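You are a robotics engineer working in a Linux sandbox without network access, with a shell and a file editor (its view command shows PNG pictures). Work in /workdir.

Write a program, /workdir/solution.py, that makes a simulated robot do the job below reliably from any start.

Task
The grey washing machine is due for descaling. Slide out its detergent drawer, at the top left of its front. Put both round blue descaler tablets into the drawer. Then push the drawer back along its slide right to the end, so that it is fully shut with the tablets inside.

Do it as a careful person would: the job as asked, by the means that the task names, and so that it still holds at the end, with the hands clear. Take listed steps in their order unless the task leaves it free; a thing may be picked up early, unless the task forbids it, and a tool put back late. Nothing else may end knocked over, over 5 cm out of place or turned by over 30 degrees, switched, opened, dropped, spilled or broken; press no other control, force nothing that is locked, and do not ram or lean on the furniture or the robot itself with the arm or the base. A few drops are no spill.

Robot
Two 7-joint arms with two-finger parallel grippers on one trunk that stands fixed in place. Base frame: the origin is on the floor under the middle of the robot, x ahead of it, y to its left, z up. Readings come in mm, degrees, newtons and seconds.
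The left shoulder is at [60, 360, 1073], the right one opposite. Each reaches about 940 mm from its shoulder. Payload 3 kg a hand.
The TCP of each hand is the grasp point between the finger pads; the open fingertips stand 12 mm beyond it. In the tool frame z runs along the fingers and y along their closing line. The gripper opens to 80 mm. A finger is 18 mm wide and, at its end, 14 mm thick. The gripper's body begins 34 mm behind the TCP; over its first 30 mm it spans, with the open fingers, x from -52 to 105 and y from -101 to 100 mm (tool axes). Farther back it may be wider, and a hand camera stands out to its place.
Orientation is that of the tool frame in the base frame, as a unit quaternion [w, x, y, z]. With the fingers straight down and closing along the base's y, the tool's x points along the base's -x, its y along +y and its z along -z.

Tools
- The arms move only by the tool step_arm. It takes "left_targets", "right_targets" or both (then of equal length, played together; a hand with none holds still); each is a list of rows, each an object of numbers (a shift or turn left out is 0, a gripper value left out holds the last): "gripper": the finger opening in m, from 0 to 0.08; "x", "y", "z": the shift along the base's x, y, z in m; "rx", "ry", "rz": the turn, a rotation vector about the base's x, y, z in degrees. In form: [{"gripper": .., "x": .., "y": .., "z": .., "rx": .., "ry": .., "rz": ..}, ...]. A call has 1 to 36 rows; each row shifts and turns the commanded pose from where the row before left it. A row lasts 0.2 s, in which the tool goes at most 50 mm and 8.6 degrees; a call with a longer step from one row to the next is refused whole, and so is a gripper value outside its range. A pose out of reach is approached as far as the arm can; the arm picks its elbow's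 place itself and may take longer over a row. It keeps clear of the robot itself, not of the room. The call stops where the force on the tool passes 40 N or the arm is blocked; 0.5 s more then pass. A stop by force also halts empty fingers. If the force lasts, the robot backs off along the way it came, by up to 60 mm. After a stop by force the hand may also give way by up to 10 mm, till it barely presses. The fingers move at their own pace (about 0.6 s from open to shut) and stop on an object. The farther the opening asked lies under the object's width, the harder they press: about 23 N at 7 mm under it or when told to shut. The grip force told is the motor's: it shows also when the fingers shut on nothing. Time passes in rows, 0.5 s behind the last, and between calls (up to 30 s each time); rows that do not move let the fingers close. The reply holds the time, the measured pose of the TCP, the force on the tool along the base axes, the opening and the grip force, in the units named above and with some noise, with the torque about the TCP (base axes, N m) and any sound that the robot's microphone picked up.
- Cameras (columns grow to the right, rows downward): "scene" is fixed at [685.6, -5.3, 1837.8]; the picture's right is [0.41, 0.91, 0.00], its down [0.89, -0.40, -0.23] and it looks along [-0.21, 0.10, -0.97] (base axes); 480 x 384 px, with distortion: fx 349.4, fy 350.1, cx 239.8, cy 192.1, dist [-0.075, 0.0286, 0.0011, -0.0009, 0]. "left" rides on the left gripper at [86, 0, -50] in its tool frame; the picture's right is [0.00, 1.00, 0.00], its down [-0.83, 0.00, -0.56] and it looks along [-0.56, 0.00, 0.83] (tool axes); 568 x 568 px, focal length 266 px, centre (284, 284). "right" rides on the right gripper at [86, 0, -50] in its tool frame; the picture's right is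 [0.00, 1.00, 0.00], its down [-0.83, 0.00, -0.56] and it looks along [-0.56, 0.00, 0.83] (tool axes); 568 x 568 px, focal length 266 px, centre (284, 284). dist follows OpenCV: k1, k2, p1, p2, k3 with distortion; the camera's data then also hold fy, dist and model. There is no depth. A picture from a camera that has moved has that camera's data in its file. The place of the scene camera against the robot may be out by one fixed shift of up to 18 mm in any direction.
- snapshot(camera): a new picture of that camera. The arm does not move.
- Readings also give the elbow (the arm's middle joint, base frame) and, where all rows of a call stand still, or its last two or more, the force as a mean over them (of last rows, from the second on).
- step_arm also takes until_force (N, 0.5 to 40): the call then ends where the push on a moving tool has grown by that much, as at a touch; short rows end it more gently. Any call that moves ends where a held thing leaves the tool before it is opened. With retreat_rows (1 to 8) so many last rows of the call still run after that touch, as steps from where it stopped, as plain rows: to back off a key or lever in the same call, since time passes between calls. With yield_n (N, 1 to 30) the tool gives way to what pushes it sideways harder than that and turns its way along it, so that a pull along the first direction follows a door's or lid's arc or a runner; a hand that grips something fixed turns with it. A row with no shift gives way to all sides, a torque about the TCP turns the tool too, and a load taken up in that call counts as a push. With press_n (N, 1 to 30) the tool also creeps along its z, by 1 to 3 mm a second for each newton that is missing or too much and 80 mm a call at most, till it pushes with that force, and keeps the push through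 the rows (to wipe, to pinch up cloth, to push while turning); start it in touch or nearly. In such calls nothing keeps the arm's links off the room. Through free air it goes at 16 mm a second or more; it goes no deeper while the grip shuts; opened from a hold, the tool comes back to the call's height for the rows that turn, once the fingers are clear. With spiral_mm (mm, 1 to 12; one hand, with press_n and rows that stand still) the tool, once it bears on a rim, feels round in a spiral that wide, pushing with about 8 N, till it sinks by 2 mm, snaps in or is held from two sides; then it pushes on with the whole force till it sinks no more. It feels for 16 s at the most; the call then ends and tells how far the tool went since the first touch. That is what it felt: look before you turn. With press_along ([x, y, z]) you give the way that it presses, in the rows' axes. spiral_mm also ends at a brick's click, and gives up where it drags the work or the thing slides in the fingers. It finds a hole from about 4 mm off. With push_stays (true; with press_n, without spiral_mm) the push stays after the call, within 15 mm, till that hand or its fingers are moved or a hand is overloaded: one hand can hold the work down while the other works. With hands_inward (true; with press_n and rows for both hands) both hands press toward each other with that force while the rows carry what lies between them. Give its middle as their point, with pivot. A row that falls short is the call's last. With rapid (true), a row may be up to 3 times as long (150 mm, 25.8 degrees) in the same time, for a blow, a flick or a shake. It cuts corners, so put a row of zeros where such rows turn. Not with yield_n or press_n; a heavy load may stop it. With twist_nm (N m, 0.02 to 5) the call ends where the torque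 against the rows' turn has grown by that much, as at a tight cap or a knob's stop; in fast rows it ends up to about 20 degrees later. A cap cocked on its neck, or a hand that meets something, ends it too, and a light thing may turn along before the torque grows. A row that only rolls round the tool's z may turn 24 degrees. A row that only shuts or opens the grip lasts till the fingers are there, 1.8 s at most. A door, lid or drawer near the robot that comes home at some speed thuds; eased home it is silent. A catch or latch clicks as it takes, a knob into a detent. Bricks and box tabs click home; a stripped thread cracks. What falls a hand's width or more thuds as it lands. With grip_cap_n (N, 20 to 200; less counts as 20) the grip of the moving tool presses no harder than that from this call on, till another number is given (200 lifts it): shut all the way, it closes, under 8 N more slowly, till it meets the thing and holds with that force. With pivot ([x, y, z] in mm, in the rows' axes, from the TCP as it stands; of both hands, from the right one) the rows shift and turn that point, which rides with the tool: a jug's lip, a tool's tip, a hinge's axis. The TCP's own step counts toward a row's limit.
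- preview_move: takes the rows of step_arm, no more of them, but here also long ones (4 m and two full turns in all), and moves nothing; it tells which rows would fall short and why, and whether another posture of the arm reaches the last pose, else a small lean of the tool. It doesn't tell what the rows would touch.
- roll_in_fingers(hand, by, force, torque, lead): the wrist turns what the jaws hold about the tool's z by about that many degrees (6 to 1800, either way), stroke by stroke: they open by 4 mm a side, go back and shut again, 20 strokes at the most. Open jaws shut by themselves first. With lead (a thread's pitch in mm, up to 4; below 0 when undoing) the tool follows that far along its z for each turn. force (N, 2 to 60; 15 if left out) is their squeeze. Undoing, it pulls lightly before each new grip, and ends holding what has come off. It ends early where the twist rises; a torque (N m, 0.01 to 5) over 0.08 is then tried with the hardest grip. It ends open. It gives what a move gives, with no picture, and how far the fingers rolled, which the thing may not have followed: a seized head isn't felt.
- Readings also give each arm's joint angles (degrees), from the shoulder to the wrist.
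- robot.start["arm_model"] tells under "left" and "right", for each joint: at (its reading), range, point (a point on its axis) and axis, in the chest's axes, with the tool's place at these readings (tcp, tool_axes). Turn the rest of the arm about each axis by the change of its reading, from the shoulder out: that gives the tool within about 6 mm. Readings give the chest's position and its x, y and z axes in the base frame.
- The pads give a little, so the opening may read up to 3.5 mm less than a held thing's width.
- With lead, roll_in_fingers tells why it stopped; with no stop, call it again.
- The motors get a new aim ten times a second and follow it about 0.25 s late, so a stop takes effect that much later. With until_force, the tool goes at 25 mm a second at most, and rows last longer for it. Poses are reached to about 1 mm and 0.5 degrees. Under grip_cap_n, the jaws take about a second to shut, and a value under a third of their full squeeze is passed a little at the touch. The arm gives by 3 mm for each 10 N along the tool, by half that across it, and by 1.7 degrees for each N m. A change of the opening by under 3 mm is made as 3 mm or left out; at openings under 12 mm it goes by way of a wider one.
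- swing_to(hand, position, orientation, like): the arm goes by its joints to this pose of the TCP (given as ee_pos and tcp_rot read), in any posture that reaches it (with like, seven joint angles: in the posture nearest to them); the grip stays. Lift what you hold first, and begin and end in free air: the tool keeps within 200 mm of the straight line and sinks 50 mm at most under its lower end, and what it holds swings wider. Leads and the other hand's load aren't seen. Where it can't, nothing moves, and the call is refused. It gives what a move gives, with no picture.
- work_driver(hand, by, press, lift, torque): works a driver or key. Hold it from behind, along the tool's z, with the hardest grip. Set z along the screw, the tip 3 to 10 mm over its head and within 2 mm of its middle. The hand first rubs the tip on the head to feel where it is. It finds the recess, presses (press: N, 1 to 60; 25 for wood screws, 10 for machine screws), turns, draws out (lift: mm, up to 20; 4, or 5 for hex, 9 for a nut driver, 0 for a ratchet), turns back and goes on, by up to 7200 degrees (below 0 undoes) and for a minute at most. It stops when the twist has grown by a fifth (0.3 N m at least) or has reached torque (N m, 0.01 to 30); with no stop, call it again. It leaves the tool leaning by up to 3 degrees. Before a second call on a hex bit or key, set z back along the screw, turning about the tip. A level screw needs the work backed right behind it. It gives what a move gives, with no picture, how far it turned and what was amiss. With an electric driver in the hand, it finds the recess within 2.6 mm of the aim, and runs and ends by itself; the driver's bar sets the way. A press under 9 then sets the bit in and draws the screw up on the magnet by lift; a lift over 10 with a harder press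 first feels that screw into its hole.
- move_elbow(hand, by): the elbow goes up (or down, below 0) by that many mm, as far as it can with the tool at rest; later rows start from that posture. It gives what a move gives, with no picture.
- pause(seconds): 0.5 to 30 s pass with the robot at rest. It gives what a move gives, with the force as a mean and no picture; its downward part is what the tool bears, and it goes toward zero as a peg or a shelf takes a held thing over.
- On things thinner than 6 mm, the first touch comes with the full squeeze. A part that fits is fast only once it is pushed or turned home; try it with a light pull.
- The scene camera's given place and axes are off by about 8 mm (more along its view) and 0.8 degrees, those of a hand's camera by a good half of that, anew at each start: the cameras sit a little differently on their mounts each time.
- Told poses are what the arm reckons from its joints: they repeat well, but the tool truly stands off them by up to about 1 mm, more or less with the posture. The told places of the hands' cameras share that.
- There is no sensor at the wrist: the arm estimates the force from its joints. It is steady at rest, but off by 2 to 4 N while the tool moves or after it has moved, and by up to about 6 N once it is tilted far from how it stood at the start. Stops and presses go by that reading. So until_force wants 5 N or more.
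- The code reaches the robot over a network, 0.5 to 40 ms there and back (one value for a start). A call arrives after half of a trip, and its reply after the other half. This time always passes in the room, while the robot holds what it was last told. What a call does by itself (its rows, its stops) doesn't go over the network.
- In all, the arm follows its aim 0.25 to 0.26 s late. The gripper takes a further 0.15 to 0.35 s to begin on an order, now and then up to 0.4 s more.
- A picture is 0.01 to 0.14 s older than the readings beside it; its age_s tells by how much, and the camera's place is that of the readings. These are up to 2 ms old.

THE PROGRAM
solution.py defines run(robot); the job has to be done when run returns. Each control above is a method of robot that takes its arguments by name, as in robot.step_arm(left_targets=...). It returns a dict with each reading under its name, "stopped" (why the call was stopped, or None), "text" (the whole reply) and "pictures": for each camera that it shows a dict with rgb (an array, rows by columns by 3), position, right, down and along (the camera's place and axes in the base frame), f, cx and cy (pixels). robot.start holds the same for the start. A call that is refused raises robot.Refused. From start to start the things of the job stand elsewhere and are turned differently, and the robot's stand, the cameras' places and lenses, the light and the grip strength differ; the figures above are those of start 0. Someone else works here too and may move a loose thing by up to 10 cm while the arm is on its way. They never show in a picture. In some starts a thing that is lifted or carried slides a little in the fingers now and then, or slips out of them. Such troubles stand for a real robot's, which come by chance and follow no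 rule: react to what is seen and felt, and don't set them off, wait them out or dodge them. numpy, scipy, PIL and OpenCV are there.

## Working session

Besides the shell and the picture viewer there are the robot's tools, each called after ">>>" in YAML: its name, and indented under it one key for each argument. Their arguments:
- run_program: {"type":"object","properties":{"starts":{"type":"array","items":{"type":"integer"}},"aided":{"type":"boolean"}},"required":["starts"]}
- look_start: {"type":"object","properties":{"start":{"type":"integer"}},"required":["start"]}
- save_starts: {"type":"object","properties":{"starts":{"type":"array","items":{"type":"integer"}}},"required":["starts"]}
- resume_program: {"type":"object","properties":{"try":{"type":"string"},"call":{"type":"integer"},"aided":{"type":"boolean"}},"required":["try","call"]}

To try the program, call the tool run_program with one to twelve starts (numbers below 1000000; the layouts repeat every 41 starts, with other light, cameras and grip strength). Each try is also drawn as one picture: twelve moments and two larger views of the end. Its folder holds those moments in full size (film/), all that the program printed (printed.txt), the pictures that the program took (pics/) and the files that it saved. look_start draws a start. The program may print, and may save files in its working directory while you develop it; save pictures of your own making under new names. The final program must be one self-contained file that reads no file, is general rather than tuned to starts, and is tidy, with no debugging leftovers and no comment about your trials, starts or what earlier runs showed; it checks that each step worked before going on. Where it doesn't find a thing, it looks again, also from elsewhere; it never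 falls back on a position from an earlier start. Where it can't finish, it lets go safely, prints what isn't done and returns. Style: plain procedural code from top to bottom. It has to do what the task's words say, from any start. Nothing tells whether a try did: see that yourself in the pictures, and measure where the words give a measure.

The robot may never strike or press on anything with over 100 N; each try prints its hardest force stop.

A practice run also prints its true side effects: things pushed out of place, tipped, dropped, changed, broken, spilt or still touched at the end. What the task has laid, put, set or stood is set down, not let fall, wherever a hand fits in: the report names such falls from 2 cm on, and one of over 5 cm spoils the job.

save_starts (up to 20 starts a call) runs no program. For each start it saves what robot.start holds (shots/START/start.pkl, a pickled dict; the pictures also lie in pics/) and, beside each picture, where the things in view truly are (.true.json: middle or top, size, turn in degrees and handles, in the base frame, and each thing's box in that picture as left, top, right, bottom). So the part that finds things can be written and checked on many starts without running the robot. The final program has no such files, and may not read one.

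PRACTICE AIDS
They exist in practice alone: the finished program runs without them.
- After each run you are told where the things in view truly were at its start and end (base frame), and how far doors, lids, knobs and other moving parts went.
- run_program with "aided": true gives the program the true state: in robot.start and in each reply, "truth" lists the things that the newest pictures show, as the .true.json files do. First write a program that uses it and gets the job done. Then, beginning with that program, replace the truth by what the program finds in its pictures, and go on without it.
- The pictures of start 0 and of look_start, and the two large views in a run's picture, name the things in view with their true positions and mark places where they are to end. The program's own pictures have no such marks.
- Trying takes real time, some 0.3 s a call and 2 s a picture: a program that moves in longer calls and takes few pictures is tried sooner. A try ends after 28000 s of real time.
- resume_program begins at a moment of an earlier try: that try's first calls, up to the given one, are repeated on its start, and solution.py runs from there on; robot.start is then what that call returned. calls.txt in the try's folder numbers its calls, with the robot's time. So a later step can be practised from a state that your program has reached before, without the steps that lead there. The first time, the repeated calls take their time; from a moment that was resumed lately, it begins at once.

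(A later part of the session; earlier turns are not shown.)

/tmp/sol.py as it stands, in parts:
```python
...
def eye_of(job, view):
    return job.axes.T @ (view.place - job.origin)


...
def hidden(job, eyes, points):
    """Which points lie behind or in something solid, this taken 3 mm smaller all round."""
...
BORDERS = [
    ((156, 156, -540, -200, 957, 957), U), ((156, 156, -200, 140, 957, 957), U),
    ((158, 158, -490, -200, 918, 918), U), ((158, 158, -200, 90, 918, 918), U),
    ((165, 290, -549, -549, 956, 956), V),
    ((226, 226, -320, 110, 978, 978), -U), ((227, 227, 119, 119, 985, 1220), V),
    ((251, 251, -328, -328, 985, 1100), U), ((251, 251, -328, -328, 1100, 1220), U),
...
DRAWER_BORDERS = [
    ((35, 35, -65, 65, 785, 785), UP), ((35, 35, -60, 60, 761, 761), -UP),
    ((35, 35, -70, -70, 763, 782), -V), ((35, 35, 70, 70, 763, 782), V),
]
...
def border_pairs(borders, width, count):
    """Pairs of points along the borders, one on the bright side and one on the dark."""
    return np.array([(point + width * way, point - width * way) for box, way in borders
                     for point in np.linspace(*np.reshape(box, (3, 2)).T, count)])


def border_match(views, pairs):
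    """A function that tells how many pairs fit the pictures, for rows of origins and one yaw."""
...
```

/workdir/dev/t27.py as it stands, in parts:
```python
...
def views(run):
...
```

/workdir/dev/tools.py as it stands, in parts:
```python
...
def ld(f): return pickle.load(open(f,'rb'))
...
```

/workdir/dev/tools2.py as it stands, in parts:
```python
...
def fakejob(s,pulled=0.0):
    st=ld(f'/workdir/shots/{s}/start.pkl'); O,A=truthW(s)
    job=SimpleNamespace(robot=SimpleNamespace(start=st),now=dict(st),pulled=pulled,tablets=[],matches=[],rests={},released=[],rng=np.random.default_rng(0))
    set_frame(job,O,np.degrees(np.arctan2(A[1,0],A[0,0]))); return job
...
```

>>> run_program:
  starts: [205,207,237,213,231,238,216,225]

```text
start 205: the program ran to its end; ended at 365 s after 177 calls; force stops 0; side effects: none; picture: runs/030_start205/film.png
truly, at the start (base frame, mm): detergent drawer middle [604.0, 380.0, 763.0], slid to 0.0 (shut 0.0, open 164.0); descaler tablet middle [766.0, -32.0, 966.0], turned 114.0 degrees; descaler tablet middle [731.0, -131.0, 966.0], turned 135.0 degrees; microwave time dial middle [731.0, 92.0, 1108.0], turned to 0.0 degrees (shut 0.0, open 300.0); microwave start button middle [740.0, 74.0, 1048.0], slid to -0.0 (shut 0.0, open 3.0); air freshener pot middle [835.0, -130.0, 990.0], turned -90.0 degrees; microwave stop button middle [740.0, 110.0, 1048.0], slid to -0.0 (shut 0.0, open 3.0); microwave door release button middle [736.0, 92.0, 1005.0], slid to -0.0 (shut 0.0, open 10.0); bag clip middle [778.0, 155.0, 1225.0], turned -88.0 degrees; bag clip jaw middle [778.0, 154.0, 1232.0], turned to -0.0 degrees (shut 0.0, open 120.0); pothos plant middle [940.0, -112.0, 1116.0], turned -90.0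 degrees; laundry soap bottle middle [815.0, -242.0, 916.0], turned -81.0 degrees; dish rag middle [712.0, -223.0, 843.0], its own corners [[680.0, -190.0, 837.0], [637.0, -299.0, 838.0], [784.0, -293.0, 837.0], [788.0, -168.0, 838.0]], 75% lying open; white storage tub middle [885.0, 218.0, 1289.0], turned -92.0 degrees; microwave door middle [751.0, 312.0, 1098.0], turned to 0.0 degrees (shut 0.0, open 88.0); pink strainer tub middle [886.0, 255.0, 1302.0], turned -92.0 degrees
truly, at the end (base frame, mm): detergent drawer middle [604.0, 380.0, 763.0], slid to -0.0 (shut 0.0, open 164.0); descaler tablet middle [600.0, 347.0, 747.0], turned -175.0 degrees; descaler tablet middle [605.0, 387.0, 738.0], turned 150.0 degrees
truly, parts that move: detergent drawer slides from 0 (shut) to 164 (open) mm: 0 at the start, 0 to 154.7 on the way, -0 at the end; microwave time dial turns from 0 (shut) to 300 (open) degrees: 0 at the start, 0 to 0 on the way, 0 at the end; microwave start button slides from 0 (shut) to 3 (open) mm: -0 at the start, -0 to -0 on the way, -0 at the end; microwave stop button slides from 0 (shut) to 3 (open) mm: -0 at the start, -0 to -0 on the way, -0 at the end; microwave door release button slides from 0 (shut) to 10 (open) mm: -0 at the start, -0 to -0 on the way, -0 at the end; bag clip jaw turns from 0 (shut) to 120 (open) degrees: -0 at the start, -0 to -0 on the way, -0 at the end; microwave door turns from 0 (shut) to 88 (open) degrees: 0 at the start, 0 to 0 on the way, 0 at the end; washing machine programme dial turns from 0 (shut) to 250 (open) degrees: 0 at the start, 0 to 0 on the way, 0 at the end
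Stopped: the drawer could not be pushed home. Not done: shut the drawer.
['] frame [517.7 379.6] -0.41 tray[-65.8   6.5]0.95 tray[-66.7 -33. ]0.61'] ['366.7', '365.8', '379.5', '379.9']

start 207: the program ran to its end; ended at 245 s after 130 calls; force stops 0; side effects: none; picture: runs/030_start207/film.png
truly, at the start (base frame, mm): detergent drawer middle [604.0, 380.0, 763.0], slid to 0.0 (shut 0.0, open 164.0); descaler tablet middle [789.0, -47.0, 966.0], turned -115.0 degrees; descaler tablet middle [692.0, -98.0, 966.0], turned -6.0 degrees; microwave time dial middle [731.0, 92.0, 1108.0], turned to 0.0 degrees (shut 0.0, open 300.0); microwave door middle [751.0, 312.0, 1098.0], turned to 0.0 degrees (shut 0.0, open 88.0); microwave start button middle [740.0, 74.0, 1048.0], slid to -0.0 (shut 0.0, open 3.0); microwave stop button middle [740.0, 110.0, 1048.0], slid to -0.0 (shut 0.0, open 3.0)
truly, at the end (base frame, mm): detergent drawer middle [604.0, 380.0, 763.0], slid to 0.0 (shut 0.0, open 164.0); descaler tablet middle [622.0, 349.0, 738.0], turned -64.0 degrees; descaler tablet middle [596.0, 392.0, 738.0], turned 0.0 degrees
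truly, parts that move: detergent drawer slides from 0 (shut) to 164 (open) mm: 0 at the start, 0 to 156.2 on the way, 0 at the end; microwave time dial turns from 0 (shut) to 300 (open) degrees: 0 at the start, 0 to 0 on the way, 0 at the end; microwave door turns from 0 (shut) to 88 (open) degrees: 0 at the start, 0 to 0 on the way, 0 at the end; microwave start button slides from 0 (shut) to 3 (open) mm: -0 at the start, -0 to -0 on the way, -0 at the end; microwave stop button slides from 0 (shut) to 3 (open) mm: -0 at the start, -0 to -0 on the way, -0 at the end; microwave door release button slides from 0 (shut) to 10 (open) mm: -0 at the start, -0 to -0 on the way, -0 at the end; bag clip jaw turns from 0 (shut) to 120 (open) degrees: -0 at the start, -0 to -0 on the way, -0 at the end; washing machine programme dial turns from 0 (shut) to 250 (open) degrees: 0 at the start, 0 to 0 on the way, 0 at the end
Both tablets are in the drawer and it is shut.
['] frame [513.2 379.4] -0.24 tray[-48.5 -30.8]0.95 tray[-74.9  12.4]0.93'] ['389.0', '389.8', '393.3', '393.6']

start 237: the program ran to its end; ended at 193 s after 104 calls; force stops 0; side effects: none; picture: runs/030_start237/film.png
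truly, at the start (base frame, mm): detergent drawer middle [554.0, 430.0, 763.0], slid to 0.0 (shut 0.0, open 164.0); descaler tablet middle [647.0, 16.0, 966.0], turned 140.0 degrees; descaler tablet middle [645.0, -93.0, 966.0], turned -102.0 degrees; microwave time dial middle [681.0, 142.0, 1108.0], turned to 0.0 degrees (shut 0.0, open 300.0); microwave start button middle [690.0, 124.0, 1048.0], slid to -0.0 (shut 0.0, open 3.0); microwave stop button middle [690.0, 160.0, 1048.0], slid to -0.0 (shut 0.0, open 3.0); microwave door release button middle [686.0, 142.0, 1005.0], slid to -0.0 (shut 0.0, open 10.0); air freshener pot middle [785.0, -80.0, 990.0], turned -90.0 degrees; bag clip middle [728.0, 205.0, 1225.0], turned -88.0 degrees; bag clip jaw middle [728.0, 204.0, 1232.0], turned to -0.0 degrees (shut 0.0, open 120.0); pothos plant middle [890.0, -62.0, 1116.0], turned -90.0 degrees; laundry soap bottle middle [765.0, -192.0, 916.0], turned -81.0 degrees; dish rag middle [662.0, -173.0, 843.0], its own corners [[630.0, -140.0, 837.0], [587.0, -249.0, 838.0], [734.0, -243.0, 837.0], [738.0, -118.0, 838.0]], 75% lying open; white storage tub middle [835.0, 268.0, 1289.0], turned -92.0 degrees; microwave door middle [701.0, 362.0, 1098.0], turned to 0.0 degrees (shut 0.0, open 88.0); pink strainer tub middle [836.0, 305.0, 1302.0], turned -92.0 degrees
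truly, at the end (base frame, mm): detergent drawer middle [554.0, 430.0, 763.0], slid to 0.0 (shut 0.0, open 164.0); descaler tablet middle [574.0, 419.0, 744.0], turned 33.0 degrees; descaler tablet middle [551.0, 433.0, 738.0], turned -83.0 degrees; bag clip jaw middle [728.0, 204.0, 1232.0], turned to -0.0 degrees (shut 0.0, open 120.0); bag clip middle [728.0, 205.0, 1225.0], turned -88.0 degrees; microwave door middle [701.0, 362.0, 1098.0], turned to 0.0 degrees (shut 0.0, open 88.0); tub lid middle [770.0, 482.0, 1226.0], turned -87.0 degrees
truly, parts that move: detergent drawer slides from 0 (shut) to 164 (open) mm: 0 at the start, 0 to 157.4 on the way, 0 at the end; microwave time dial turns from 0 (shut) to 300 (open) degrees: 0 at the start, 0 to 0 on the way, 0 at the end; microwave start button slides from 0 (shut) to 3 (open) mm: -0 at the start, -0 to -0 on the way, -0 at the end; microwave stop button slides from 0 (shut) to 3 (open) mm: -0 at the start, -0 to -0 on the way, -0 at the end; microwave door release button slides from 0 (shut) to 10 (open) mm: -0 at the start, -0 to -0 on the way, -0 at the end; bag clip jaw turns from 0 (shut) to 120 (open) degrees: -0 at the start, -0 to -0 on the way, -0 at the end; microwave door turns from 0 (shut) to 88 (open) degrees: 0 at the start, 0 to 0 on the way, 0 at the end; washing machine programme dial turns from 0 (shut) to 250 (open) degrees: 0 at the start, 0 to 0 on the way, 0 at the end
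Both tablets are in the drawer and it is shut.
['] frame [461.3 429.2] 0.24 tray[-46.1  -9.8]0.92 tray[-70.4   4.8]0.89'] ['401.5', '401.9', '406.1', '406.1']

start 213: the program ran to its end; ended at 333 s after 165 calls; force stops 0; side effects: none; picture: runs/030_start213/film.png
truly, at the start (base frame, mm): detergent drawer middle [908.0, 125.0, 763.0], slid to 0.0 (shut 0.0, open 164.0); descaler tablet middle [774.0, -242.0, 966.0], turned 18.0 degrees; descaler tablet middle [737.0, -294.0, 966.0], turned 46.0 degrees; microwave time dial middle [794.0, -169.0, 1108.0], turned to 0.0 degrees (shut 0.0, open 300.0); microwave start button middle [787.0, -188.0, 1048.0], slid to -0.0 (shut 0.0, open 3.0); bag clip jaw middle [871.0, -158.0, 1232.0], turned to -0.0 degrees (shut 0.0, open 120.0); bag clip middle [872.0, -158.0, 1225.0], turned -133.0 degrees; microwave stop button middle [813.0, -162.0, 1048.0], slid to -0.0 (shut 0.0, open 3.0); air freshener pot middle [711.0, -399.0, 990.0], turned -135.0 degrees; microwave door release button middle [797.0, -172.0, 1005.0], slid to -0.0 (shut 0.0, open 10.0); pothos plant middle [798.0, -461.0, 1116.0], turned -135.0 degrees; white storage tub middle [992.0, -188.0, 1289.0], turned -137.0 degrees; laundry soap bottle middle [617.0, -464.0, 916.0], turned -125.0 degrees; wad of plastic bags middle [1010.0, -327.0, 1257.0]; dish rag middle [558.0, -379.0, 843.0], its own corners [[559.0, -333.0, 837.0], [451.0, -378.0, 838.0], [560.0, -479.0, 837.0], [650.0, -393.0, 838.0]], 75% lying open; pink strainer tub middle [1019.0, -163.0, 1302.0], turned -137.0 degrees
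truly, at the end (base frame, mm): detergent drawer middle [908.0, 125.0, 763.0], slid to 0.0 (shut 0.0, open 164.0); washroom door middle [596.0, 686.0, 998.0], turned to 0.0 degrees (shut 0.0, open 88.0)
truly, parts that move: detergent drawer slides from 0 (shut) to 164 (open) mm: 0 at the start, 0 to 159.8 on the way, 0 at the end; microwave time dial turns from 0 (shut) to 300 (open) degrees: 0 at the start, 0 to 0 on the way, 0 at the end; microwave start button slides from 0 (shut) to 3 (open) mm: -0 at the start, -0 to -0 on the way, -0 at the end; bag clip jaw turns from 0 (shut) to 120 (open) degrees: -0 at the start, -0 to -0 on the way, -0 at the end; microwave stop button slides from 0 (shut) to 3 (open) mm: -0 at the start, -0 to -0 on the way, -0 at the end; microwave door release button slides from 0 (shut) to 10 (open) mm: -0 at the start, -0 to -0 on the way, -0 at the end; microwave door turns from 0 (shut) to 88 (open) degrees: 0 at the start, 0 to 0 on the way, 0 at the end; washing machine programme dial turns from 0 (shut) to 250 (open) degrees: 0 at the start, 0 to 0 on the way, 0 at the end
Both tablets are in the drawer and it is shut.
['] frame [840.9 190.3] -44.91 tray[-60.9 -15.5]0.95 tray[-87.    9.4]0.89'] ['404.3', '403.9', '405.3', '405.7']

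start 231: the program ran to its end; ended at 269 s after 128 calls; force stops 0; side effects: none; picture: runs/030_start231/film.png
truly, at the start (base frame, mm): detergent drawer middle [766.0, -17.0, 763.0], slid to 0.0 (shut 0.0, open 164.0); descaler tablet middle [639.0, -387.0, 966.0], turned -8.0 degrees; descaler tablet middle [487.0, -489.0, 966.0], turned -79.0 degrees; microwave time dial middle [653.0, -311.0, 1108.0], turned to 0.0 degrees (shut 0.0, open 300.0); microwave start button middle [646.0, -329.0, 1048.0], slid to -0.0 (shut 0.0, open 3.0); microwave stop button middle [671.0, -304.0, 1048.0], slid to -0.0 (shut 0.0, open 3.0); microwave door release button middle [656.0, -314.0, 1005.0], slid to -0.0 (shut 0.0, open 10.0); bag clip middle [730.0, -299.0, 1225.0], turned -133.0 degrees; bag clip jaw middle [730.0, -300.0, 1232.0], turned to -0.0 degrees (shut 0.0, open 120.0); air freshener pot middle [569.0, -541.0, 990.0], turned -135.0 degrees; microwave door middle [822.0, -169.0, 1098.0], turned to 0.0 degrees (shut 0.0, open 88.0); dish rag middle [417.0, -520.0, 843.0], its own corners [[417.0, -474.0, 837.0], [310.0, -520.0, 838.0], [418.0, -620.0, 837.0], [509.0, -534.0, 838.0]], 75% lying open; pothos plant middle [657.0, -603.0, 1116.0], turned -135.0 degrees; laundry soap bottle middle [476.0, -606.0, 916.0], turned -125.0 degrees; white storage tub middle [850.0, -330.0, 1289.0], turned -137.0 degrees; washing machine programme dial middle [588.0, -90.0, 792.0], turned to 0.0 degrees (shut 0.0, open 250.0)
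truly, at the end (base frame, mm): detergent drawer middle [766.0, -17.0, 763.0], slid to 0.0 (shut 0.0, open 164.0); descaler tablet middle [754.0, -28.0, 744.0], turned 6.0 degrees; descaler tablet middle [771.0, -5.0, 738.0], turned -67.0 degrees; washroom door middle [455.0, 544.0, 998.0], turned to 0.0 degrees (shut 0.0, open 88.0); laundry soap bottle middle [476.0, -606.0, 916.0], turned -125.0 degrees; dish rag middle [417.0, -520.0, 843.0], its own corners [[417.0, -474.0, 837.0], [310.0, -520.0, 838.0], [418.0, -620.0, 837.0], [509.0, -534.0, 838.0]], 75% lying open; air freshener pot middle [569.0, -541.0, 990.0], turned -135.0 degrees
truly, parts that move: detergent drawer slides from 0 (shut) to 164 (open) mm: 0 at the start, 0 to 159.5 on the way, 0 at the end; microwave time dial turns from 0 (shut) to 300 (open) degrees: 0 at the start, 0 to 0 on the way, 0 at the end; microwave start button slides from 0 (shut) to 3 (open) mm: -0 at the start, -0 to -0 on the way, -0 at the end; microwave stop button slides from 0 (shut) to 3 (open) mm: -0 at the start, -0 to -0 on the way, -0 at the end; microwave door release button slides from 0 (shut) to 10 (open) mm: -0 at the start, -0 to -0 on the way, -0 at the end; bag clip jaw turns from 0 (shut) to 120 (open) degrees: -0 at the start, -0 to -0 on the way, -0 at the end; microwave door turns from 0 (shut) to 88 (open) degrees: 0 at the start, 0 to 0 on the way, 0 at the end; washing machine programme dial turns from 0 (shut) to 250 (open) degrees: 0 at the start, 0 to 0 on the way, 0 at the end
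Both tablets are in the drawer and it is shut.
['] frame [701.6  48.3] -44.79 tray[-69.3 -18.4]0.93 tray[-73.5  11.9]0.89'] ['386.3', '386.5', '386.3', '392.0', '384.3', '384.0']

start 238: the program ran to its end; ended at 340 s after 174 calls; force stops 0; side effects: none; picture: runs/030_start238/film.png
truly, at the start (base frame, mm): detergent drawer middle [908.0, 125.0, 763.0], slid to 0.0 (shut 0.0, open 164.0); descaler tablet middle [764.0, -223.0, 966.0], turned -148.0 degrees; descaler tablet middle [637.0, -334.0, 966.0], turned -30.0 degrees; microwave time dial middle [794.0, -169.0, 1108.0], turned to 0.0 degrees (shut 0.0, open 300.0); microwave start button middle [787.0, -188.0, 1048.0], slid to -0.0 (shut 0.0, open 3.0); microwave stop button middle [813.0, -162.0, 1048.0], slid to -0.0 (shut 0.0, open 3.0); microwave door release button middle [797.0, -172.0, 1005.0], slid to -0.0 (shut 0.0, open 10.0); air freshener pot middle [711.0, -399.0, 990.0], turned -135.0 degrees; bag clip middle [872.0, -158.0, 1225.0], turned -133.0 degrees; bag clip jaw middle [871.0, -158.0, 1232.0], turned to -0.0 degrees (shut 0.0, open 120.0); dish rag middle [558.0, -379.0, 843.0], its own corners [[559.0, -333.0, 837.0], [451.0, -378.0, 838.0], [560.0, -479.0, 837.0], [650.0, -393.0, 838.0]], 75% lying open; laundry soap bottle middle [617.0, -464.0, 916.0], turned -125.0 degrees; pothos plant middle [798.0, -461.0, 1116.0], turned -135.0 degrees; washing machine programme dial middle [729.0, 51.0, 792.0], turned to 0.0 degrees (shut 0.0, open 250.0)
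truly, at the end (base frame, mm): detergent drawer middle [908.0, 125.0, 763.0], slid to 0.0 (shut 0.0, open 164.0); washroom door middle [596.0, 686.0, 998.0], turned to 0.0 degrees (shut 0.0, open 88.0)
truly, parts that move: detergent drawer slides from 0 (shut) to 164 (open) mm: 0 at the start, 0 to 160.1 on the way, 0 at the end; microwave time dial turns from 0 (shut) to 300 (open) degrees: 0 at the start, 0 to 0 on the way, 0 at the end; microwave start button slides from 0 (shut) to 3 (open) mm: -0 at the start, -0 to -0 on the way, -0 at the end; microwave stop button slides from 0 (shut) to 3 (open) mm: -0 at the start, -0 to -0 on the way, -0 at the end; microwave door release button slides from 0 (shut) to 10 (open) mm: -0 at the start, -0 to -0 on the way, -0 at the end; bag clip jaw turns from 0 (shut) to 120 (open) degrees: -0 at the start, -0 to -0 on the way, -0 at the end; washing machine programme dial turns from 0 (shut) to 250 (open) degrees: 0 at the start, 0 to 0 on the way, 0 at the end; microwave door turns from 0 (shut) to 88 (open) degrees: 0 at the start, 0 to 0 on the way, 0 at the end
Both tablets are in the drawer and it is shut.
['] frame [843.5 190. ] -45.02 tray[-36.5 -27. ]0.93 tray[-62.3  11.6]0.91'] ['410.6', '410.5', '414.0', '414.1']

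start 216: the program ran to its end; ended at 295 s after 151 calls; force stops 0; side effects: none; picture: runs/030_start216/film.png
truly, at the start (base frame, mm): detergent drawer middle [978.0, 196.0, 763.0], slid to 0.0 (shut 0.0, open 164.0); descaler tablet middle [769.0, -127.0, 966.0], turned 35.0 degrees; descaler tablet middle [692.0, -274.0, 966.0], turned 128.0 degrees; microwave time dial middle [865.0, -98.0, 1108.0], turned to 0.0 degrees (shut 0.0, open 300.0); microwave start button middle [858.0, -117.0, 1048.0], slid to -0.0 (shut 0.0, open 3.0); microwave stop button middle [884.0, -91.0, 1048.0], slid to -0.0 (shut 0.0, open 3.0); air freshener pot middle [781.0, -329.0, 990.0], turned -135.0 degrees; microwave door release button middle [868.0, -101.0, 1005.0], slid to -0.0 (shut 0.0, open 10.0); bag clip middle [943.0, -87.0, 1225.0], turned -133.0 degrees; bag clip jaw middle [942.0, -88.0, 1232.0], turned to -0.0 degrees (shut 0.0, open 120.0); dish rag middle [629.0, -308.0, 843.0], its own corners [[629.0, -262.0, 837.0], [522.0, -308.0, 838.0], [630.0, -408.0, 837.0], [721.0, -322.0, 838.0]], 75% lying open; laundry soap bottle middle [688.0, -394.0, 916.0], turned -125.0 degrees; pothos plant middle [869.0, -390.0, 1116.0], turned -135.0 degrees
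truly, at the end (base frame, mm): detergent drawer middle [978.0, 196.0, 763.0], slid to 0.0 (shut 0.0, open 164.0); laundry soap bottle middle [688.0, -394.0, 916.0], turned -125.0 degrees; dish rag middle [629.0, -308.0, 843.0], its own corners [[629.0, -262.0, 837.0], [522.0, -308.0, 838.0], [630.0, -408.0, 837.0], [721.0, -322.0, 838.0]], 75% lying open; kitchen tap spout middle [524.0, -817.0, 1072.0], turned to 0.0 degrees (shut 0.0, open -45.0); air freshener pot middle [781.0, -329.0, 990.0], turned -135.0 degrees
truly, parts that move: detergent drawer slides from 0 (shut) to 164 (open) mm: 0 at the start, 0 to 159.6 on the way, 0 at the end; microwave time dial turns from 0 (shut) to 300 (open) degrees: 0 at the start, 0 to 0 on the way, 0 at the end; microwave start button slides from 0 (shut) to 3 (open) mm: -0 at the start, -0 to -0 on the way, -0 at the end; microwave stop button slides from 0 (shut) to 3 (open) mm: -0 at the start, -0 to -0 on the way, -0 at the end; microwave door release button slides from 0 (shut) to 10 (open) mm: -0 at the start, -0 to -0 on the way, -0 at the end; bag clip jaw turns from 0 (shut) to 120 (open) degrees: -0 at the start, -0 to -0 on the way, -0 at the end; microwave door turns from 0 (shut) to 88 (open) degrees: 0 at the start, 0 to 0 on the way, 0 at the end; washing machine programme dial turns from 0 (shut) to 250 (open) degrees: 0 at the start, 0 to 0 on the way, 0 at the end
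Both tablets are in the drawer and it is shut.
['] frame [912.4 261.4] -45.12 tray[-88.7 -12. ]0.96 tray[-54.1  13.2]0.73'] ['389.0', '378.5', '383.7', '381.9', '379.9', '380.0']

start 225: the program ran to its end; ended at 438 s after 229 calls; force stops 0; side effects: none; picture: runs/030_start225/film.png
truly, at the start (base frame, mm): detergent drawer middle [978.0, 125.0, 763.0], slid to 0.0 (shut 0.0, open 164.0); descaler tablet middle [788.0, -228.0, 966.0], turned 45.0 degrees; descaler tablet middle [665.0, -315.0, 966.0], turned 43.0 degrees; microwave time dial middle [865.0, -169.0, 1108.0], turned to 0.0 degrees (shut 0.0, open 300.0); microwave start button middle [858.0, -188.0, 1048.0], slid to -0.0 (shut 0.0, open 3.0); air freshener pot middle [781.0, -399.0, 990.0], turned -135.0 degrees; microwave stop button middle [884.0, -162.0, 1048.0], slid to -0.0 (shut 0.0, open 3.0)
truly, at the end (base frame, mm): detergent drawer middle [978.0, 125.0, 763.0], slid to 0.0 (shut 0.0, open 164.0); dish rag middle [629.0, -379.0, 843.0], its own corners [[629.0, -333.0, 837.0], [522.0, -378.0, 838.0], [630.0, -479.0, 837.0], [721.0, -393.0, 838.0]], 75% lying open; laundry soap bottle middle [688.0, -464.0, 916.0], turned -125.0 degrees
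truly, parts that move: detergent drawer slides from 0 (shut) to 164 (open) mm: 0 at the start, 0 to 160.5 on the way, 0 at the end; microwave time dial turns from 0 (shut) to 300 (open) degrees: 0 at the start, 0 to 0 on the way, 0 at the end; microwave start button slides from 0 (shut) to 3 (open) mm: -0 at the start, -0 to -0 on the way, -0 at the end; microwave stop button slides from 0 (shut) to 3 (open) mm: -0 at the start, -0 to -0 on the way, -0 at the end; washing machine programme dial turns from 0 (shut) to 250 (open) degrees: 0 at the start, 0 to 0 on the way, 0 at the end; microwave door release button slides from 0 (shut) to 10 (open) mm: -0 at the start, -0 to -0 on the way, -0 at the end; microwave door turns from 0 (shut) to 88 (open) degrees: 0 at the start, 0 to 0 on the way, 0 at the end; washing machine start button slides from 0 (shut) to 3 (open) mm: -0 at the start, -0 to -0 on the way, -0 at the end
Both tablets are in the drawer and it is shut.
['] frame [914.6 189.7] -45.03 tray[-35.6  -3.8]0.81 tray[-79.8 -16. ]0.55'] ['394.7', '396.3', '393.8', '391.3', '392.3', '391.7']
```

```bash
cd /workdir; cut -c1-170 runs/030_start205/trace.txt | grep -v 'swing\|route' | awk '/slide_plans/{f=1} f' | tail -90; grep -n "drawn\|grip\|frame" runs/030_start205/trace.txt | cut -c1-150 | head
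```

```text
85 step_ l near [  71.3 -168.6  898.8] F[-1.3  1.9  1.3] g30.4/26 arm95 j33  
86 step_ l low [  73.3 -168.7  881. ] F[-1.2  2.2  5.3] g30.4/27 arm78 j34  
87 step_ l  [  73.1 -168.7  881. ] F[-0.8  1.6  1. ] g40.2/0 arm78 j34  
88 step_ l above [  72.2 -168.5  904.6] F[-2.6  0.7  0. ] g40.2/0 arm102 j34  
89 step_ l sight [  74.5 -178.   905.6] F[-1.2  2.4  0.2] g40.2/0 arm98 j32  
  [note_tablets 0.1s] frame [517.7 379.6] -0.42 machine[  76.2 -167.7]0.82 tray[-66.6   6.8]0.96
  [carry_plans 10.9s] left 8 cost 161 y-9 t3 l0 > y2 t8 l-1 [-60.4 -11.  765. ]
  [carry_plans 10.7s] right 8 cost 228 y-9 t-2 l0 > y-12 t-4 l12 [-47.8 -11.7 782. ]
91 step_ l  [  74.8 -178.1  905.6] F[-1.3  2.3  0.2] g50.4/0 arm98 j32  
  [take_up 51.3s] from actual posture: 50 planned 50
94 step_ l entry [  13.1 -204.3  966.3] F[-0.3  1.1  0.1] g50.4/0 arm112 j42  
95 step_ l hover [  75.8 -167.6  956.5] F[-1.1  1.4  0. ] g50.4/0 arm99 j51  
  [note_tablets 0.1s] frame [517.7 379.6] -0.41 machine[  74.8 -167.1]0.97 tray[-66.6   6.8]0.96
97 step_ l touch [  74.4 -167.7  878.1] F[-1.   0.7  0.7] g50.4/0 arm51 j50  
98 step_ l  [  74.4 -167.5  878.2] F[-1.4  1.1  0.7] g30.4/27 arm51 j50  
99 step_ l lifted [  74.  -167.2  906.6] F[-1.   0.6 -0.4] g30.4/26 arm69 j50  
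  [seat_of 0.7s] 379.5
101 step_ l clear [  63.3 -163.1  907.3] F[-0.1  1.3  0.5] g30.4/27 arm78 j48  
102 step_ l turned [  63.2 -163.8  907.1] F[-0.7  1.2 -0.6] g30.4/27 arm70 j51  
103 step_ l out [  73.8 -163.4  907.7] F[-1.1  1.4  1. ] g30.4/27 arm64 j53  
104 step_ l down [  74.6 -123.5  896.6] F[-0.5  0.5  0.2] g30.4/27 arm53 j52  
105 step_ l over [ 73.9 -49.3 896.9] F[-1.1  0.4  0.4] g30.4/27 arm47 j53  
  [seat_of 0.9s] 379.9
107 step_ l above [-63.2 -15.7 895.9] F[0.8 1.2 0.2] g30.4/27 arm117 j26  
108 step_ l near [-63.2 -14.5 783.4] F[-0.4  2.3  0.4] g30.4/27 arm45 j29  
109 step_ l low [-62.8 -15.  764.4] F[0.9 1.3 1.1] g30.4/27 arm36 j30  
110 step_ l  [-62.8 -15.  764.4] F[0.8 1.1 1.2] g40.6/0 arm36 j30  
111 step_ l above [-63.6 -14.8 897.6] F[-0.4  2.7  0. ] g40.6/0 arm116 j26  
112 step_ l sight [  5.2 -31.8 895.2] F[-0.7  1.7  0.1] g40.6/0 arm101 j39  
  [note_tablets 0.1s] frame [517.7 379.6] -0.41 tray[-65.8   6.5]0.95 tray[-66.7 -33. ]0.61
  [slide_plans 0.5s] left 1 cost 122 y-95 t25 l25 > y-95 t25 l25 [-18.5 -12.7 867.5]
  [slide_plans 0.6s] right 8 cost 55 y-173 t30 l-11 > y-173 t30 l-11 [-18.5 -25.1 864.9]
  [take_up 29.7s] from actual posture: 44 planned 44
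122 step_ r entry [-176.4  -25.   864.7] F[ 2.7 -0.7  1.6] g0.0/21 arm30 j53  
123 step_ r before [-154.4  -15.8  827.3] F[ 4.3 -1.6  3.8] g0.0/21 arm53 j46  
124 step_ r slid [  6.  -14.6 827.4] F[2.6 0.4 0.5] g0.0/21 arm68 j22  
125 step_ r slid [ 14.7 -14.6 827.6] F[-0.2 -4.3  3.5] g0.0/21 arm66 j18 stopped in row 16 (right hand): the force on the tool changed by as much as was asked; the comman
126 step_ r  [ -0.6 -14.4 826.8] F[ 2.  -0.8  0.9] g0.0/21 arm78 j24  
127 step_ r  [-22.6 -25.1 864.9] F[ 3.5 -0.3  1.3] g0.0/21 arm118 j36  
  [drawer_in 0.0s] seen 4.615275699178763 believed 4.6
  [slide_plans 0.5s] left 8 cost 46 y33 t-18 l-23 > y33 t-18 l-23 [-21.9  14.2 864.5]
  [slide_plans 0.7s] right 8 cost 38 y-162 t55 l1 > y-162 t55 l1 [-34.8 -17.8 841.1]
  [take_up 4.8s] from actual posture: 47 planned 47
130 step_ r entry [-31.7 -19.8 854.4] F[ 2.5 -3.6  1.7] g0.0/22 arm124 j33  
131 step_ r before [ -3.1 -14.  821.1] F[ 3.6 -1.8  0.9] g0.0/21 arm88 j20  
132 step_ r slid [  5.7 -14.9 820. ] F[3.2 0.1 2. ] g0.0/21 arm80 j18  
133 step_ r slid [ 13.  -13.8 820.6] F[ 0.5 -1.7  3.7] g0.0/21 arm74 j14 stopped in row 16 (right hand): the force on the tool changed by as much as was asked; the comman
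134 step_ r  [ -1.5 -15.2 820. ] F[4.2 0.1 3.6] g0.0/21 arm86 j21  
135 step_ r  [-30.2 -19.8 853.5] F[5.5 0.3 0.8] g0.0/21 arm126 j33  
  [drawer_in 0.0s] seen 4.615275699178763 believed 4.6
  [slide_plans 0.5s] left 8 cost 53 y169 t24 l-13 > y169 t24 l-13 [-17.1 -46.4 864.8]
  [slide_plans 0.7s] right 8 cost 40 y175 t41 l-7 > y175 t41 l-7 [-26.9 -38.5 851.5]
  [take_up 13.5s] from actual posture: 46 planned 46
141 step_ r entry [-38.1 -16.8 846.7] F[ 4.  -0.8  1.4] g0.0/21 arm107 j36  
142 step_ r before [ -3.9  -8.4 819.3] F[ 4.9 -1.   2.5] g0.0/20 arm97 j23  
143 step_ r slid [  4.4  -7.7 818.6] F[ 4.  -0.3  1. ] g0.0/21 arm88 j20  
144 step_ r slid [ 11.4  -7.1 818.7] F[-1.6 -3.8  3.3] g0.0/21 arm81 j18 stopped in row 17 (right hand): the force on the tool changed by as much as was asked; the comman
145 step_ r  [ -2.2  -8.1 818.3] F[ 5.1 -1.1  1.2] g0.0/21 arm95 j22  
146 step_ r  [-35.9 -16.7 846.5] F[ 5.7 -0.9  3.8] g0.0/21 arm110 j36  
  [drawer_in 0.0s] seen 4.615275699178763 believed 4.6
  [slide_plans 0.6s] left 8 cost 48 y52 t-9 l-28 > y52 t-9 l-28 [-22.8   5.3 863.4]
  [slide_plans 0.7s] right 8 cost 42 y-176 t69 l-9 > y-176 t69 l-9 [-38.7 -30.9 827.4]
  [take_up 10.1s] from actual posture: 44 planned 44
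150 step_ r entry [-24.8 -34.6 856.4] F[3.4 0.  0.6] g0.0/21 arm118 j40  
151 step_ r before [ -2.  -27.2 818.1] F[ 2.7 -0.8  1.5] g0.0/20 arm76 j29  
152 step_ r slid [  6.9 -26.9 818.2] F[ 3.5 -0.8  1.6] g0.0/22 arm69 j27  
153 step_ r slid [ 14.2 -26.3 818.5] F[ 0.2 -2.7  0.4] g0.0/21 arm62 j24 stopped in row 17 (right hand): the force on the tool changed by as much as was asked; the comman
154 step_ r  [  0.1 -27.4 818.4] F[ 3.1 -1.2  2.2] g0.0/21 arm75 j29  
155 step_ r  [-24.2 -35.6 856.5] F[ 3.9 -0.1  1.8] g0.0/21 arm116 j40  
  [drawer_in 0.0s] seen 4.615275699178763 believed 4.6
  [slide_plans 0.6s] left 8 cost 48 y176 t36 l15 > y176 t36 l15 [-23.2 -11.2 865.2]
  [slide_plans 0.7s] right 8 cost 41 y-179 t41 l-45 > y-179 t41 l-45 [-37.7 -18.9 841.7]
  [take_up 5.1s] from actual posture: 47 planned 47
158 step_ r entry [-32.7 -10.5 858.7] F[ 3.5 -1.9  0.7] g0.0/21 arm131 j34  
159 step_ r before [ -3.8  -1.7 827. ] F[ 4.7 -1.4  1.3] g0.0/21 arm93 j20  
160 step_ r slid [  5.4  -2.  824.9] F[ 4.8 -0.5  1.7] g0.0/21 arm83 j17  
161 step_ r slid [ 12.3  -0.4 825.9] F[0.6 0.5 0.7] g0.0/21 arm77 j14 stopped in row 17 (right hand): the force on the tool changed by as much as was asked; the commanded
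162 step_ r  [ -1.6  -1.5 825. ] F[3.  0.5 2.5] g0.0/21 arm89 j20  
163 step_ r  [-30.7 -10.4 858. ] F[ 4.3 -0.9  2.6] g0.0/21 arm130 j34  
  [drawer_in 0.0s] seen 4.615275699178763 believed 4.6
  [slide_plans 0.6s] left 8 cost 52 y169 t20 l-10 > y169 t20 l-10 [-13.8 -36.2 867.4]
  [slide_plans 0.8s] right 8 cost 37 y-168 t51 l-5 > y-168 t51 l-5 [-32.8 -18.6 844.1]
  [take_up 5.3s] from actual posture: 44 planned 44
166 step_ r entry [-36.9 -18.9 844.4] F[ 4.5 -1.3  0.7] g0.0/21 arm110 j38  
167 step_ r before [ -3.8  -9.2 816.9] F[ 5.3 -1.   1.2] g0.0/21 arm96 j25  
168 step_ r slid [  4.7  -8.6 815.7] F[ 1.9 -0.1  1. ] g0.0/21 arm87 j22  
169 step_ r slid [ 12.3  -8.4 815.6] F[ 0.7 -3.1  2. ] g0.0/22 arm80 j20 stopped in row 18 (right hand): the force on the tool changed by as much as was asked; the comman
170 step_ r  [ -2.   -8.7 815.6] F[ 4.  -1.3  1.8] g0.0/22 arm94 j24  
171 step_ r  [-35.9 -18.6 844.2] F[ 3.9 -0.5  0.8] g0.0/21 arm110 j38  
  [drawer_in 0.0s] seen 4.615275699178763 believed 4.6
1:  [note_tablets 0.1s] frame [518.3 379.5] -0.50 shelf[ 229.  -522.2]0.92
2:  [note_tablets 0.1s] frame [518.3 379.5] -0.50 shelf[ 250.2 -411.6]0.97 shelf[ 215.4 -510.1]0.95
19:  [note_tablets 0.0s] frame [517.2 381.5] -0.52 shelf[ 250.2 -411.6]0.97 shelf[ 215.4 -510.1]0.95
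21:10 step_ r grip [ -1.7   2.8 778.8] F[7.8 0.5 1.8] g39.9/0 arm60 j18  
23:12 step_ r drawn [-108.9    2.3  777.4] F[ 7.3  5.6 -7.8] g9.8/28 arm48 j23  
60:  [note_tablets 0.1s] frame [518.2 379.6] -0.47 shelf[ 216.2 -508.3]0.94 shelf[ 250.  -409.2]0.88
66:  [note_tablets 0.2s] frame [518.  379.5] -0.43 shelf[ 212. -505.]0.94 shelf[ 250.1 -409.2]0.88
75:  [note_tablets 0.1s] frame [518.  379.5] -0.43 shelf[ 211.1 -505.2]0.94 shelf[ 249.1 -410.1]0.91
92:  [note_tablets 0.0s] frame [518.  379.5] -0.43 tray[-66.6   6.8]0.96 shelf[ 249.1 -410.1]0.91
105:  [note_tablets 0.1s] frame [517.9 379.7] -0.43 shelf[ 251.2 -409.2]0.98 tray[-66.6   6.8]0.96
```

View /workdir/runs/030_start205/film.png

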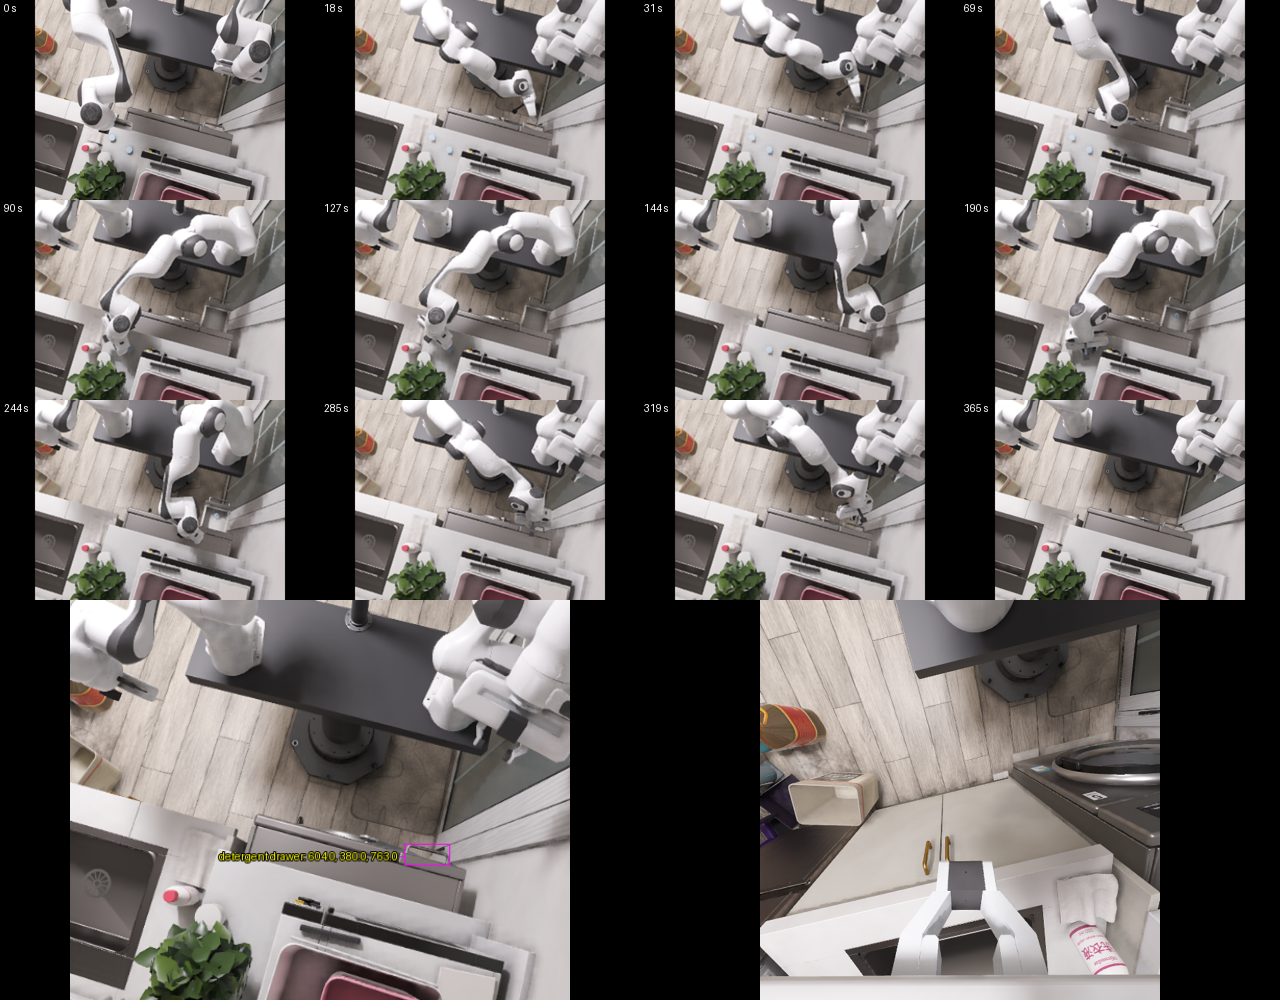

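```bash
cd /workdir; export OMP_NUM_THREADS=1; cat dev/tools2.py | head -60; cat > dev/t37.py <<'E'
import sys; A=sys.argv[1:]; sys.argv=sys.argv[:1]
exec(open('dev/t27.py').read())
for run in A:
    first=True
    for job,view,f,prev in views(run):
        if first:
            t=fakejob(int(run.split('start')[1])%41); print(run,'true',t.origin,t.yaw,'final',ld(run+'/log.pkl')[-1]['origin'],{h:(m[0],round(m[1],2)) for h,m in job.mounts.items()}); first=False
        pairs = border_pairs(BORDERS if job.pulled else BORDERS + DRAWER_BORDERS, 1.5, 12)
        m=border_match([view], pairs[~hidden(job, eye_of(job, view), pairs[:, 0])])
        us=np.arange(-10,11,2.); vs=np.arange(-6,7,2.)
        sc=np.array([m(t.origin+np.outer(us,t.axes[:,0])+v*t.axes[:,1],t.yaw) for v in vs])
        i=np.unravel_index(sc.argmax(),sc.shape)
        print(f[-14:],eye_of(job,view).round(),'v',vs[i[0]],'u',us[i[1]],sc[i[0]].round().astype(int))
E
python dev/t37.py runs/030_start205
```

```text
exec(open('/workdir/dev/tools.py').read())
_unit=unit
for f in sorted(glob.glob('/workdir/dev/p[0-9]_*.py')): exec(compile(open(f).read(),f,'exec'))
def fakejob(s,pulled=0.0):
    st=ld(f'/workdir/shots/{s}/start.pkl'); O,A=truthW(s)
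    job=SimpleNamespace(robot=SimpleNamespace(start=st),now=dict(st),pulled=pulled,tablets=[],matches=[],rests={},released=[],rng=np.random.default_rng(0))
    set_frame(job,O,np.degrees(np.arctan2(A[1,0],A[0,0]))); return job
def startviews(s,pulled=0.0):
    job=fakejob(s,pulled); st=job.now; M=ld('/workdir/dev/mounts.pkl'); job.mounts={h:M[s,h] for h in OTHER}
    return job,{c:(hand_view(job,c,st['pictures'][c],st) if c!='scene' else view_of(st['pictures'][c])) for c in ('right','left','scene')}
def tabs(job,s): return [SimpleNamespace(middle=job.axes.T@(t['centre']-job.origin),support='shelf') for t in truthT(s) if t['name']=='descaler tablet']
def yt(a): return f'y{np.degrees(np.arctan2(-a[0,1],a[1,1])):.0f} t{np.degrees(np.arcsin(a[2,0])):.0f}'
runs/030_start205 true [512. 380.   0.] -0.0 final [517.7 379.6   0. ] {'left': (array([-1.2,  3.8, -3. ]), np.float64(0.29)), 'right': (array([-2.5, -0.9, -1.1]), np.float64(0.16))}
/010_right.png [ -38. -122.  796.] v 0.0 u 2.0 [-3 -1 10 20 18 20 30 23 17 15 12]
/019_right.png [-147. -123.  797.] v -2.0 u 8.0 [ 0  0  0 -1 -2 -1  0  1  2  2  2]
/035_right.png [-171.  -77.  911.] v 6.0 u 0.0 [ 8  9  9  9 10 10  9  9  9 10 10]
s/050_left.png [ 135. -422. 1085.] v -2.0 u 0.0 [10 12 12 15 21 28 27 20 13 14 12]
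s/058_left.png [ 134. -424. 1084.] v -2.0 u 2.0 [11 12 12 16 23 28 28 20 13 14 13]
s/064_left.png [ 106. -457. 1056.] v -2.0 u 2.0 [17 14 15 14 18 26 27 17 15 16 15]
s/069_left.png [ 116. -461. 1024.] v -4.0 u 0.0 [13 11 12 13 17 22 21 10 10 11 12]
s/076_left.png [ -4.   7. 958.] v -4.0 u 0.0 [-1  0  2  2  3  8  6  3  0  3  5]
s/085_left.png [-72.  12. 965.] v -6.0 u 2.0 [ 1  1  1  3  5  6  7  6  0 -6 -4]
s/093_left.png [ 246. -410. 1137.] v 0.0 u 2.0 [14 14 14 15 17 21 27 24 20 12 10]
s/110_left.png [  91. -153. 1002.] v 4.0 u 2.0 [ 0  0 -1 -2 -3 -1  8  7  0  0  0]
s/117_left.png [  -4. -134. 1009.] v 2.0 u 2.0 [-5 -7 -1 -2  3 11 17 10  9  5  0]
s/122_left.png [  -5. -135.  960.] v -6.0 u 0.0 [ 0  2  5  2 -8 14  1 -1  3 -1 -1]
s/128_left.png [ -3. -58. 962.] v 6.0 u -8.0 [ 6 11  8  3 -1 -2  0  2  2  2  4]
s/136_left.png [-71. -40. 961.] v -4.0 u -8.0 [ 7  8  7  5  5  2 -2 -4 -6 -5 -4]
/153_right.png [ 28. -33. 953.] v 0.0 u -2.0 [2 4 3 3 5 3 3 3 2 3 3]
/161_right.png [  4. -50. 945.] v -6.0 u 2.0 [ 0  0  1  2  2  1 10  7  5  2 -6]
/173_right.png [-77.  59. 900.] v 4.0 u 10.0 [1 1 1 1 1 2 2 0 3 5 6]
/183_right.png [ 24. -66. 941.] v -6.0 u 2.0 [0 0 0 1 3 2 5 0 1 1 1]
/192_right.png [ -2.  -7. 956.] v 6.0 u -2.0 [ 7  8 10  8 14  7  3  9  9  8  9]
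/201_right.png [-21. -22. 945.] v 6.0 u -4.0 [ 9  5 13 14 10  7 -1  4  8  6  5]
```

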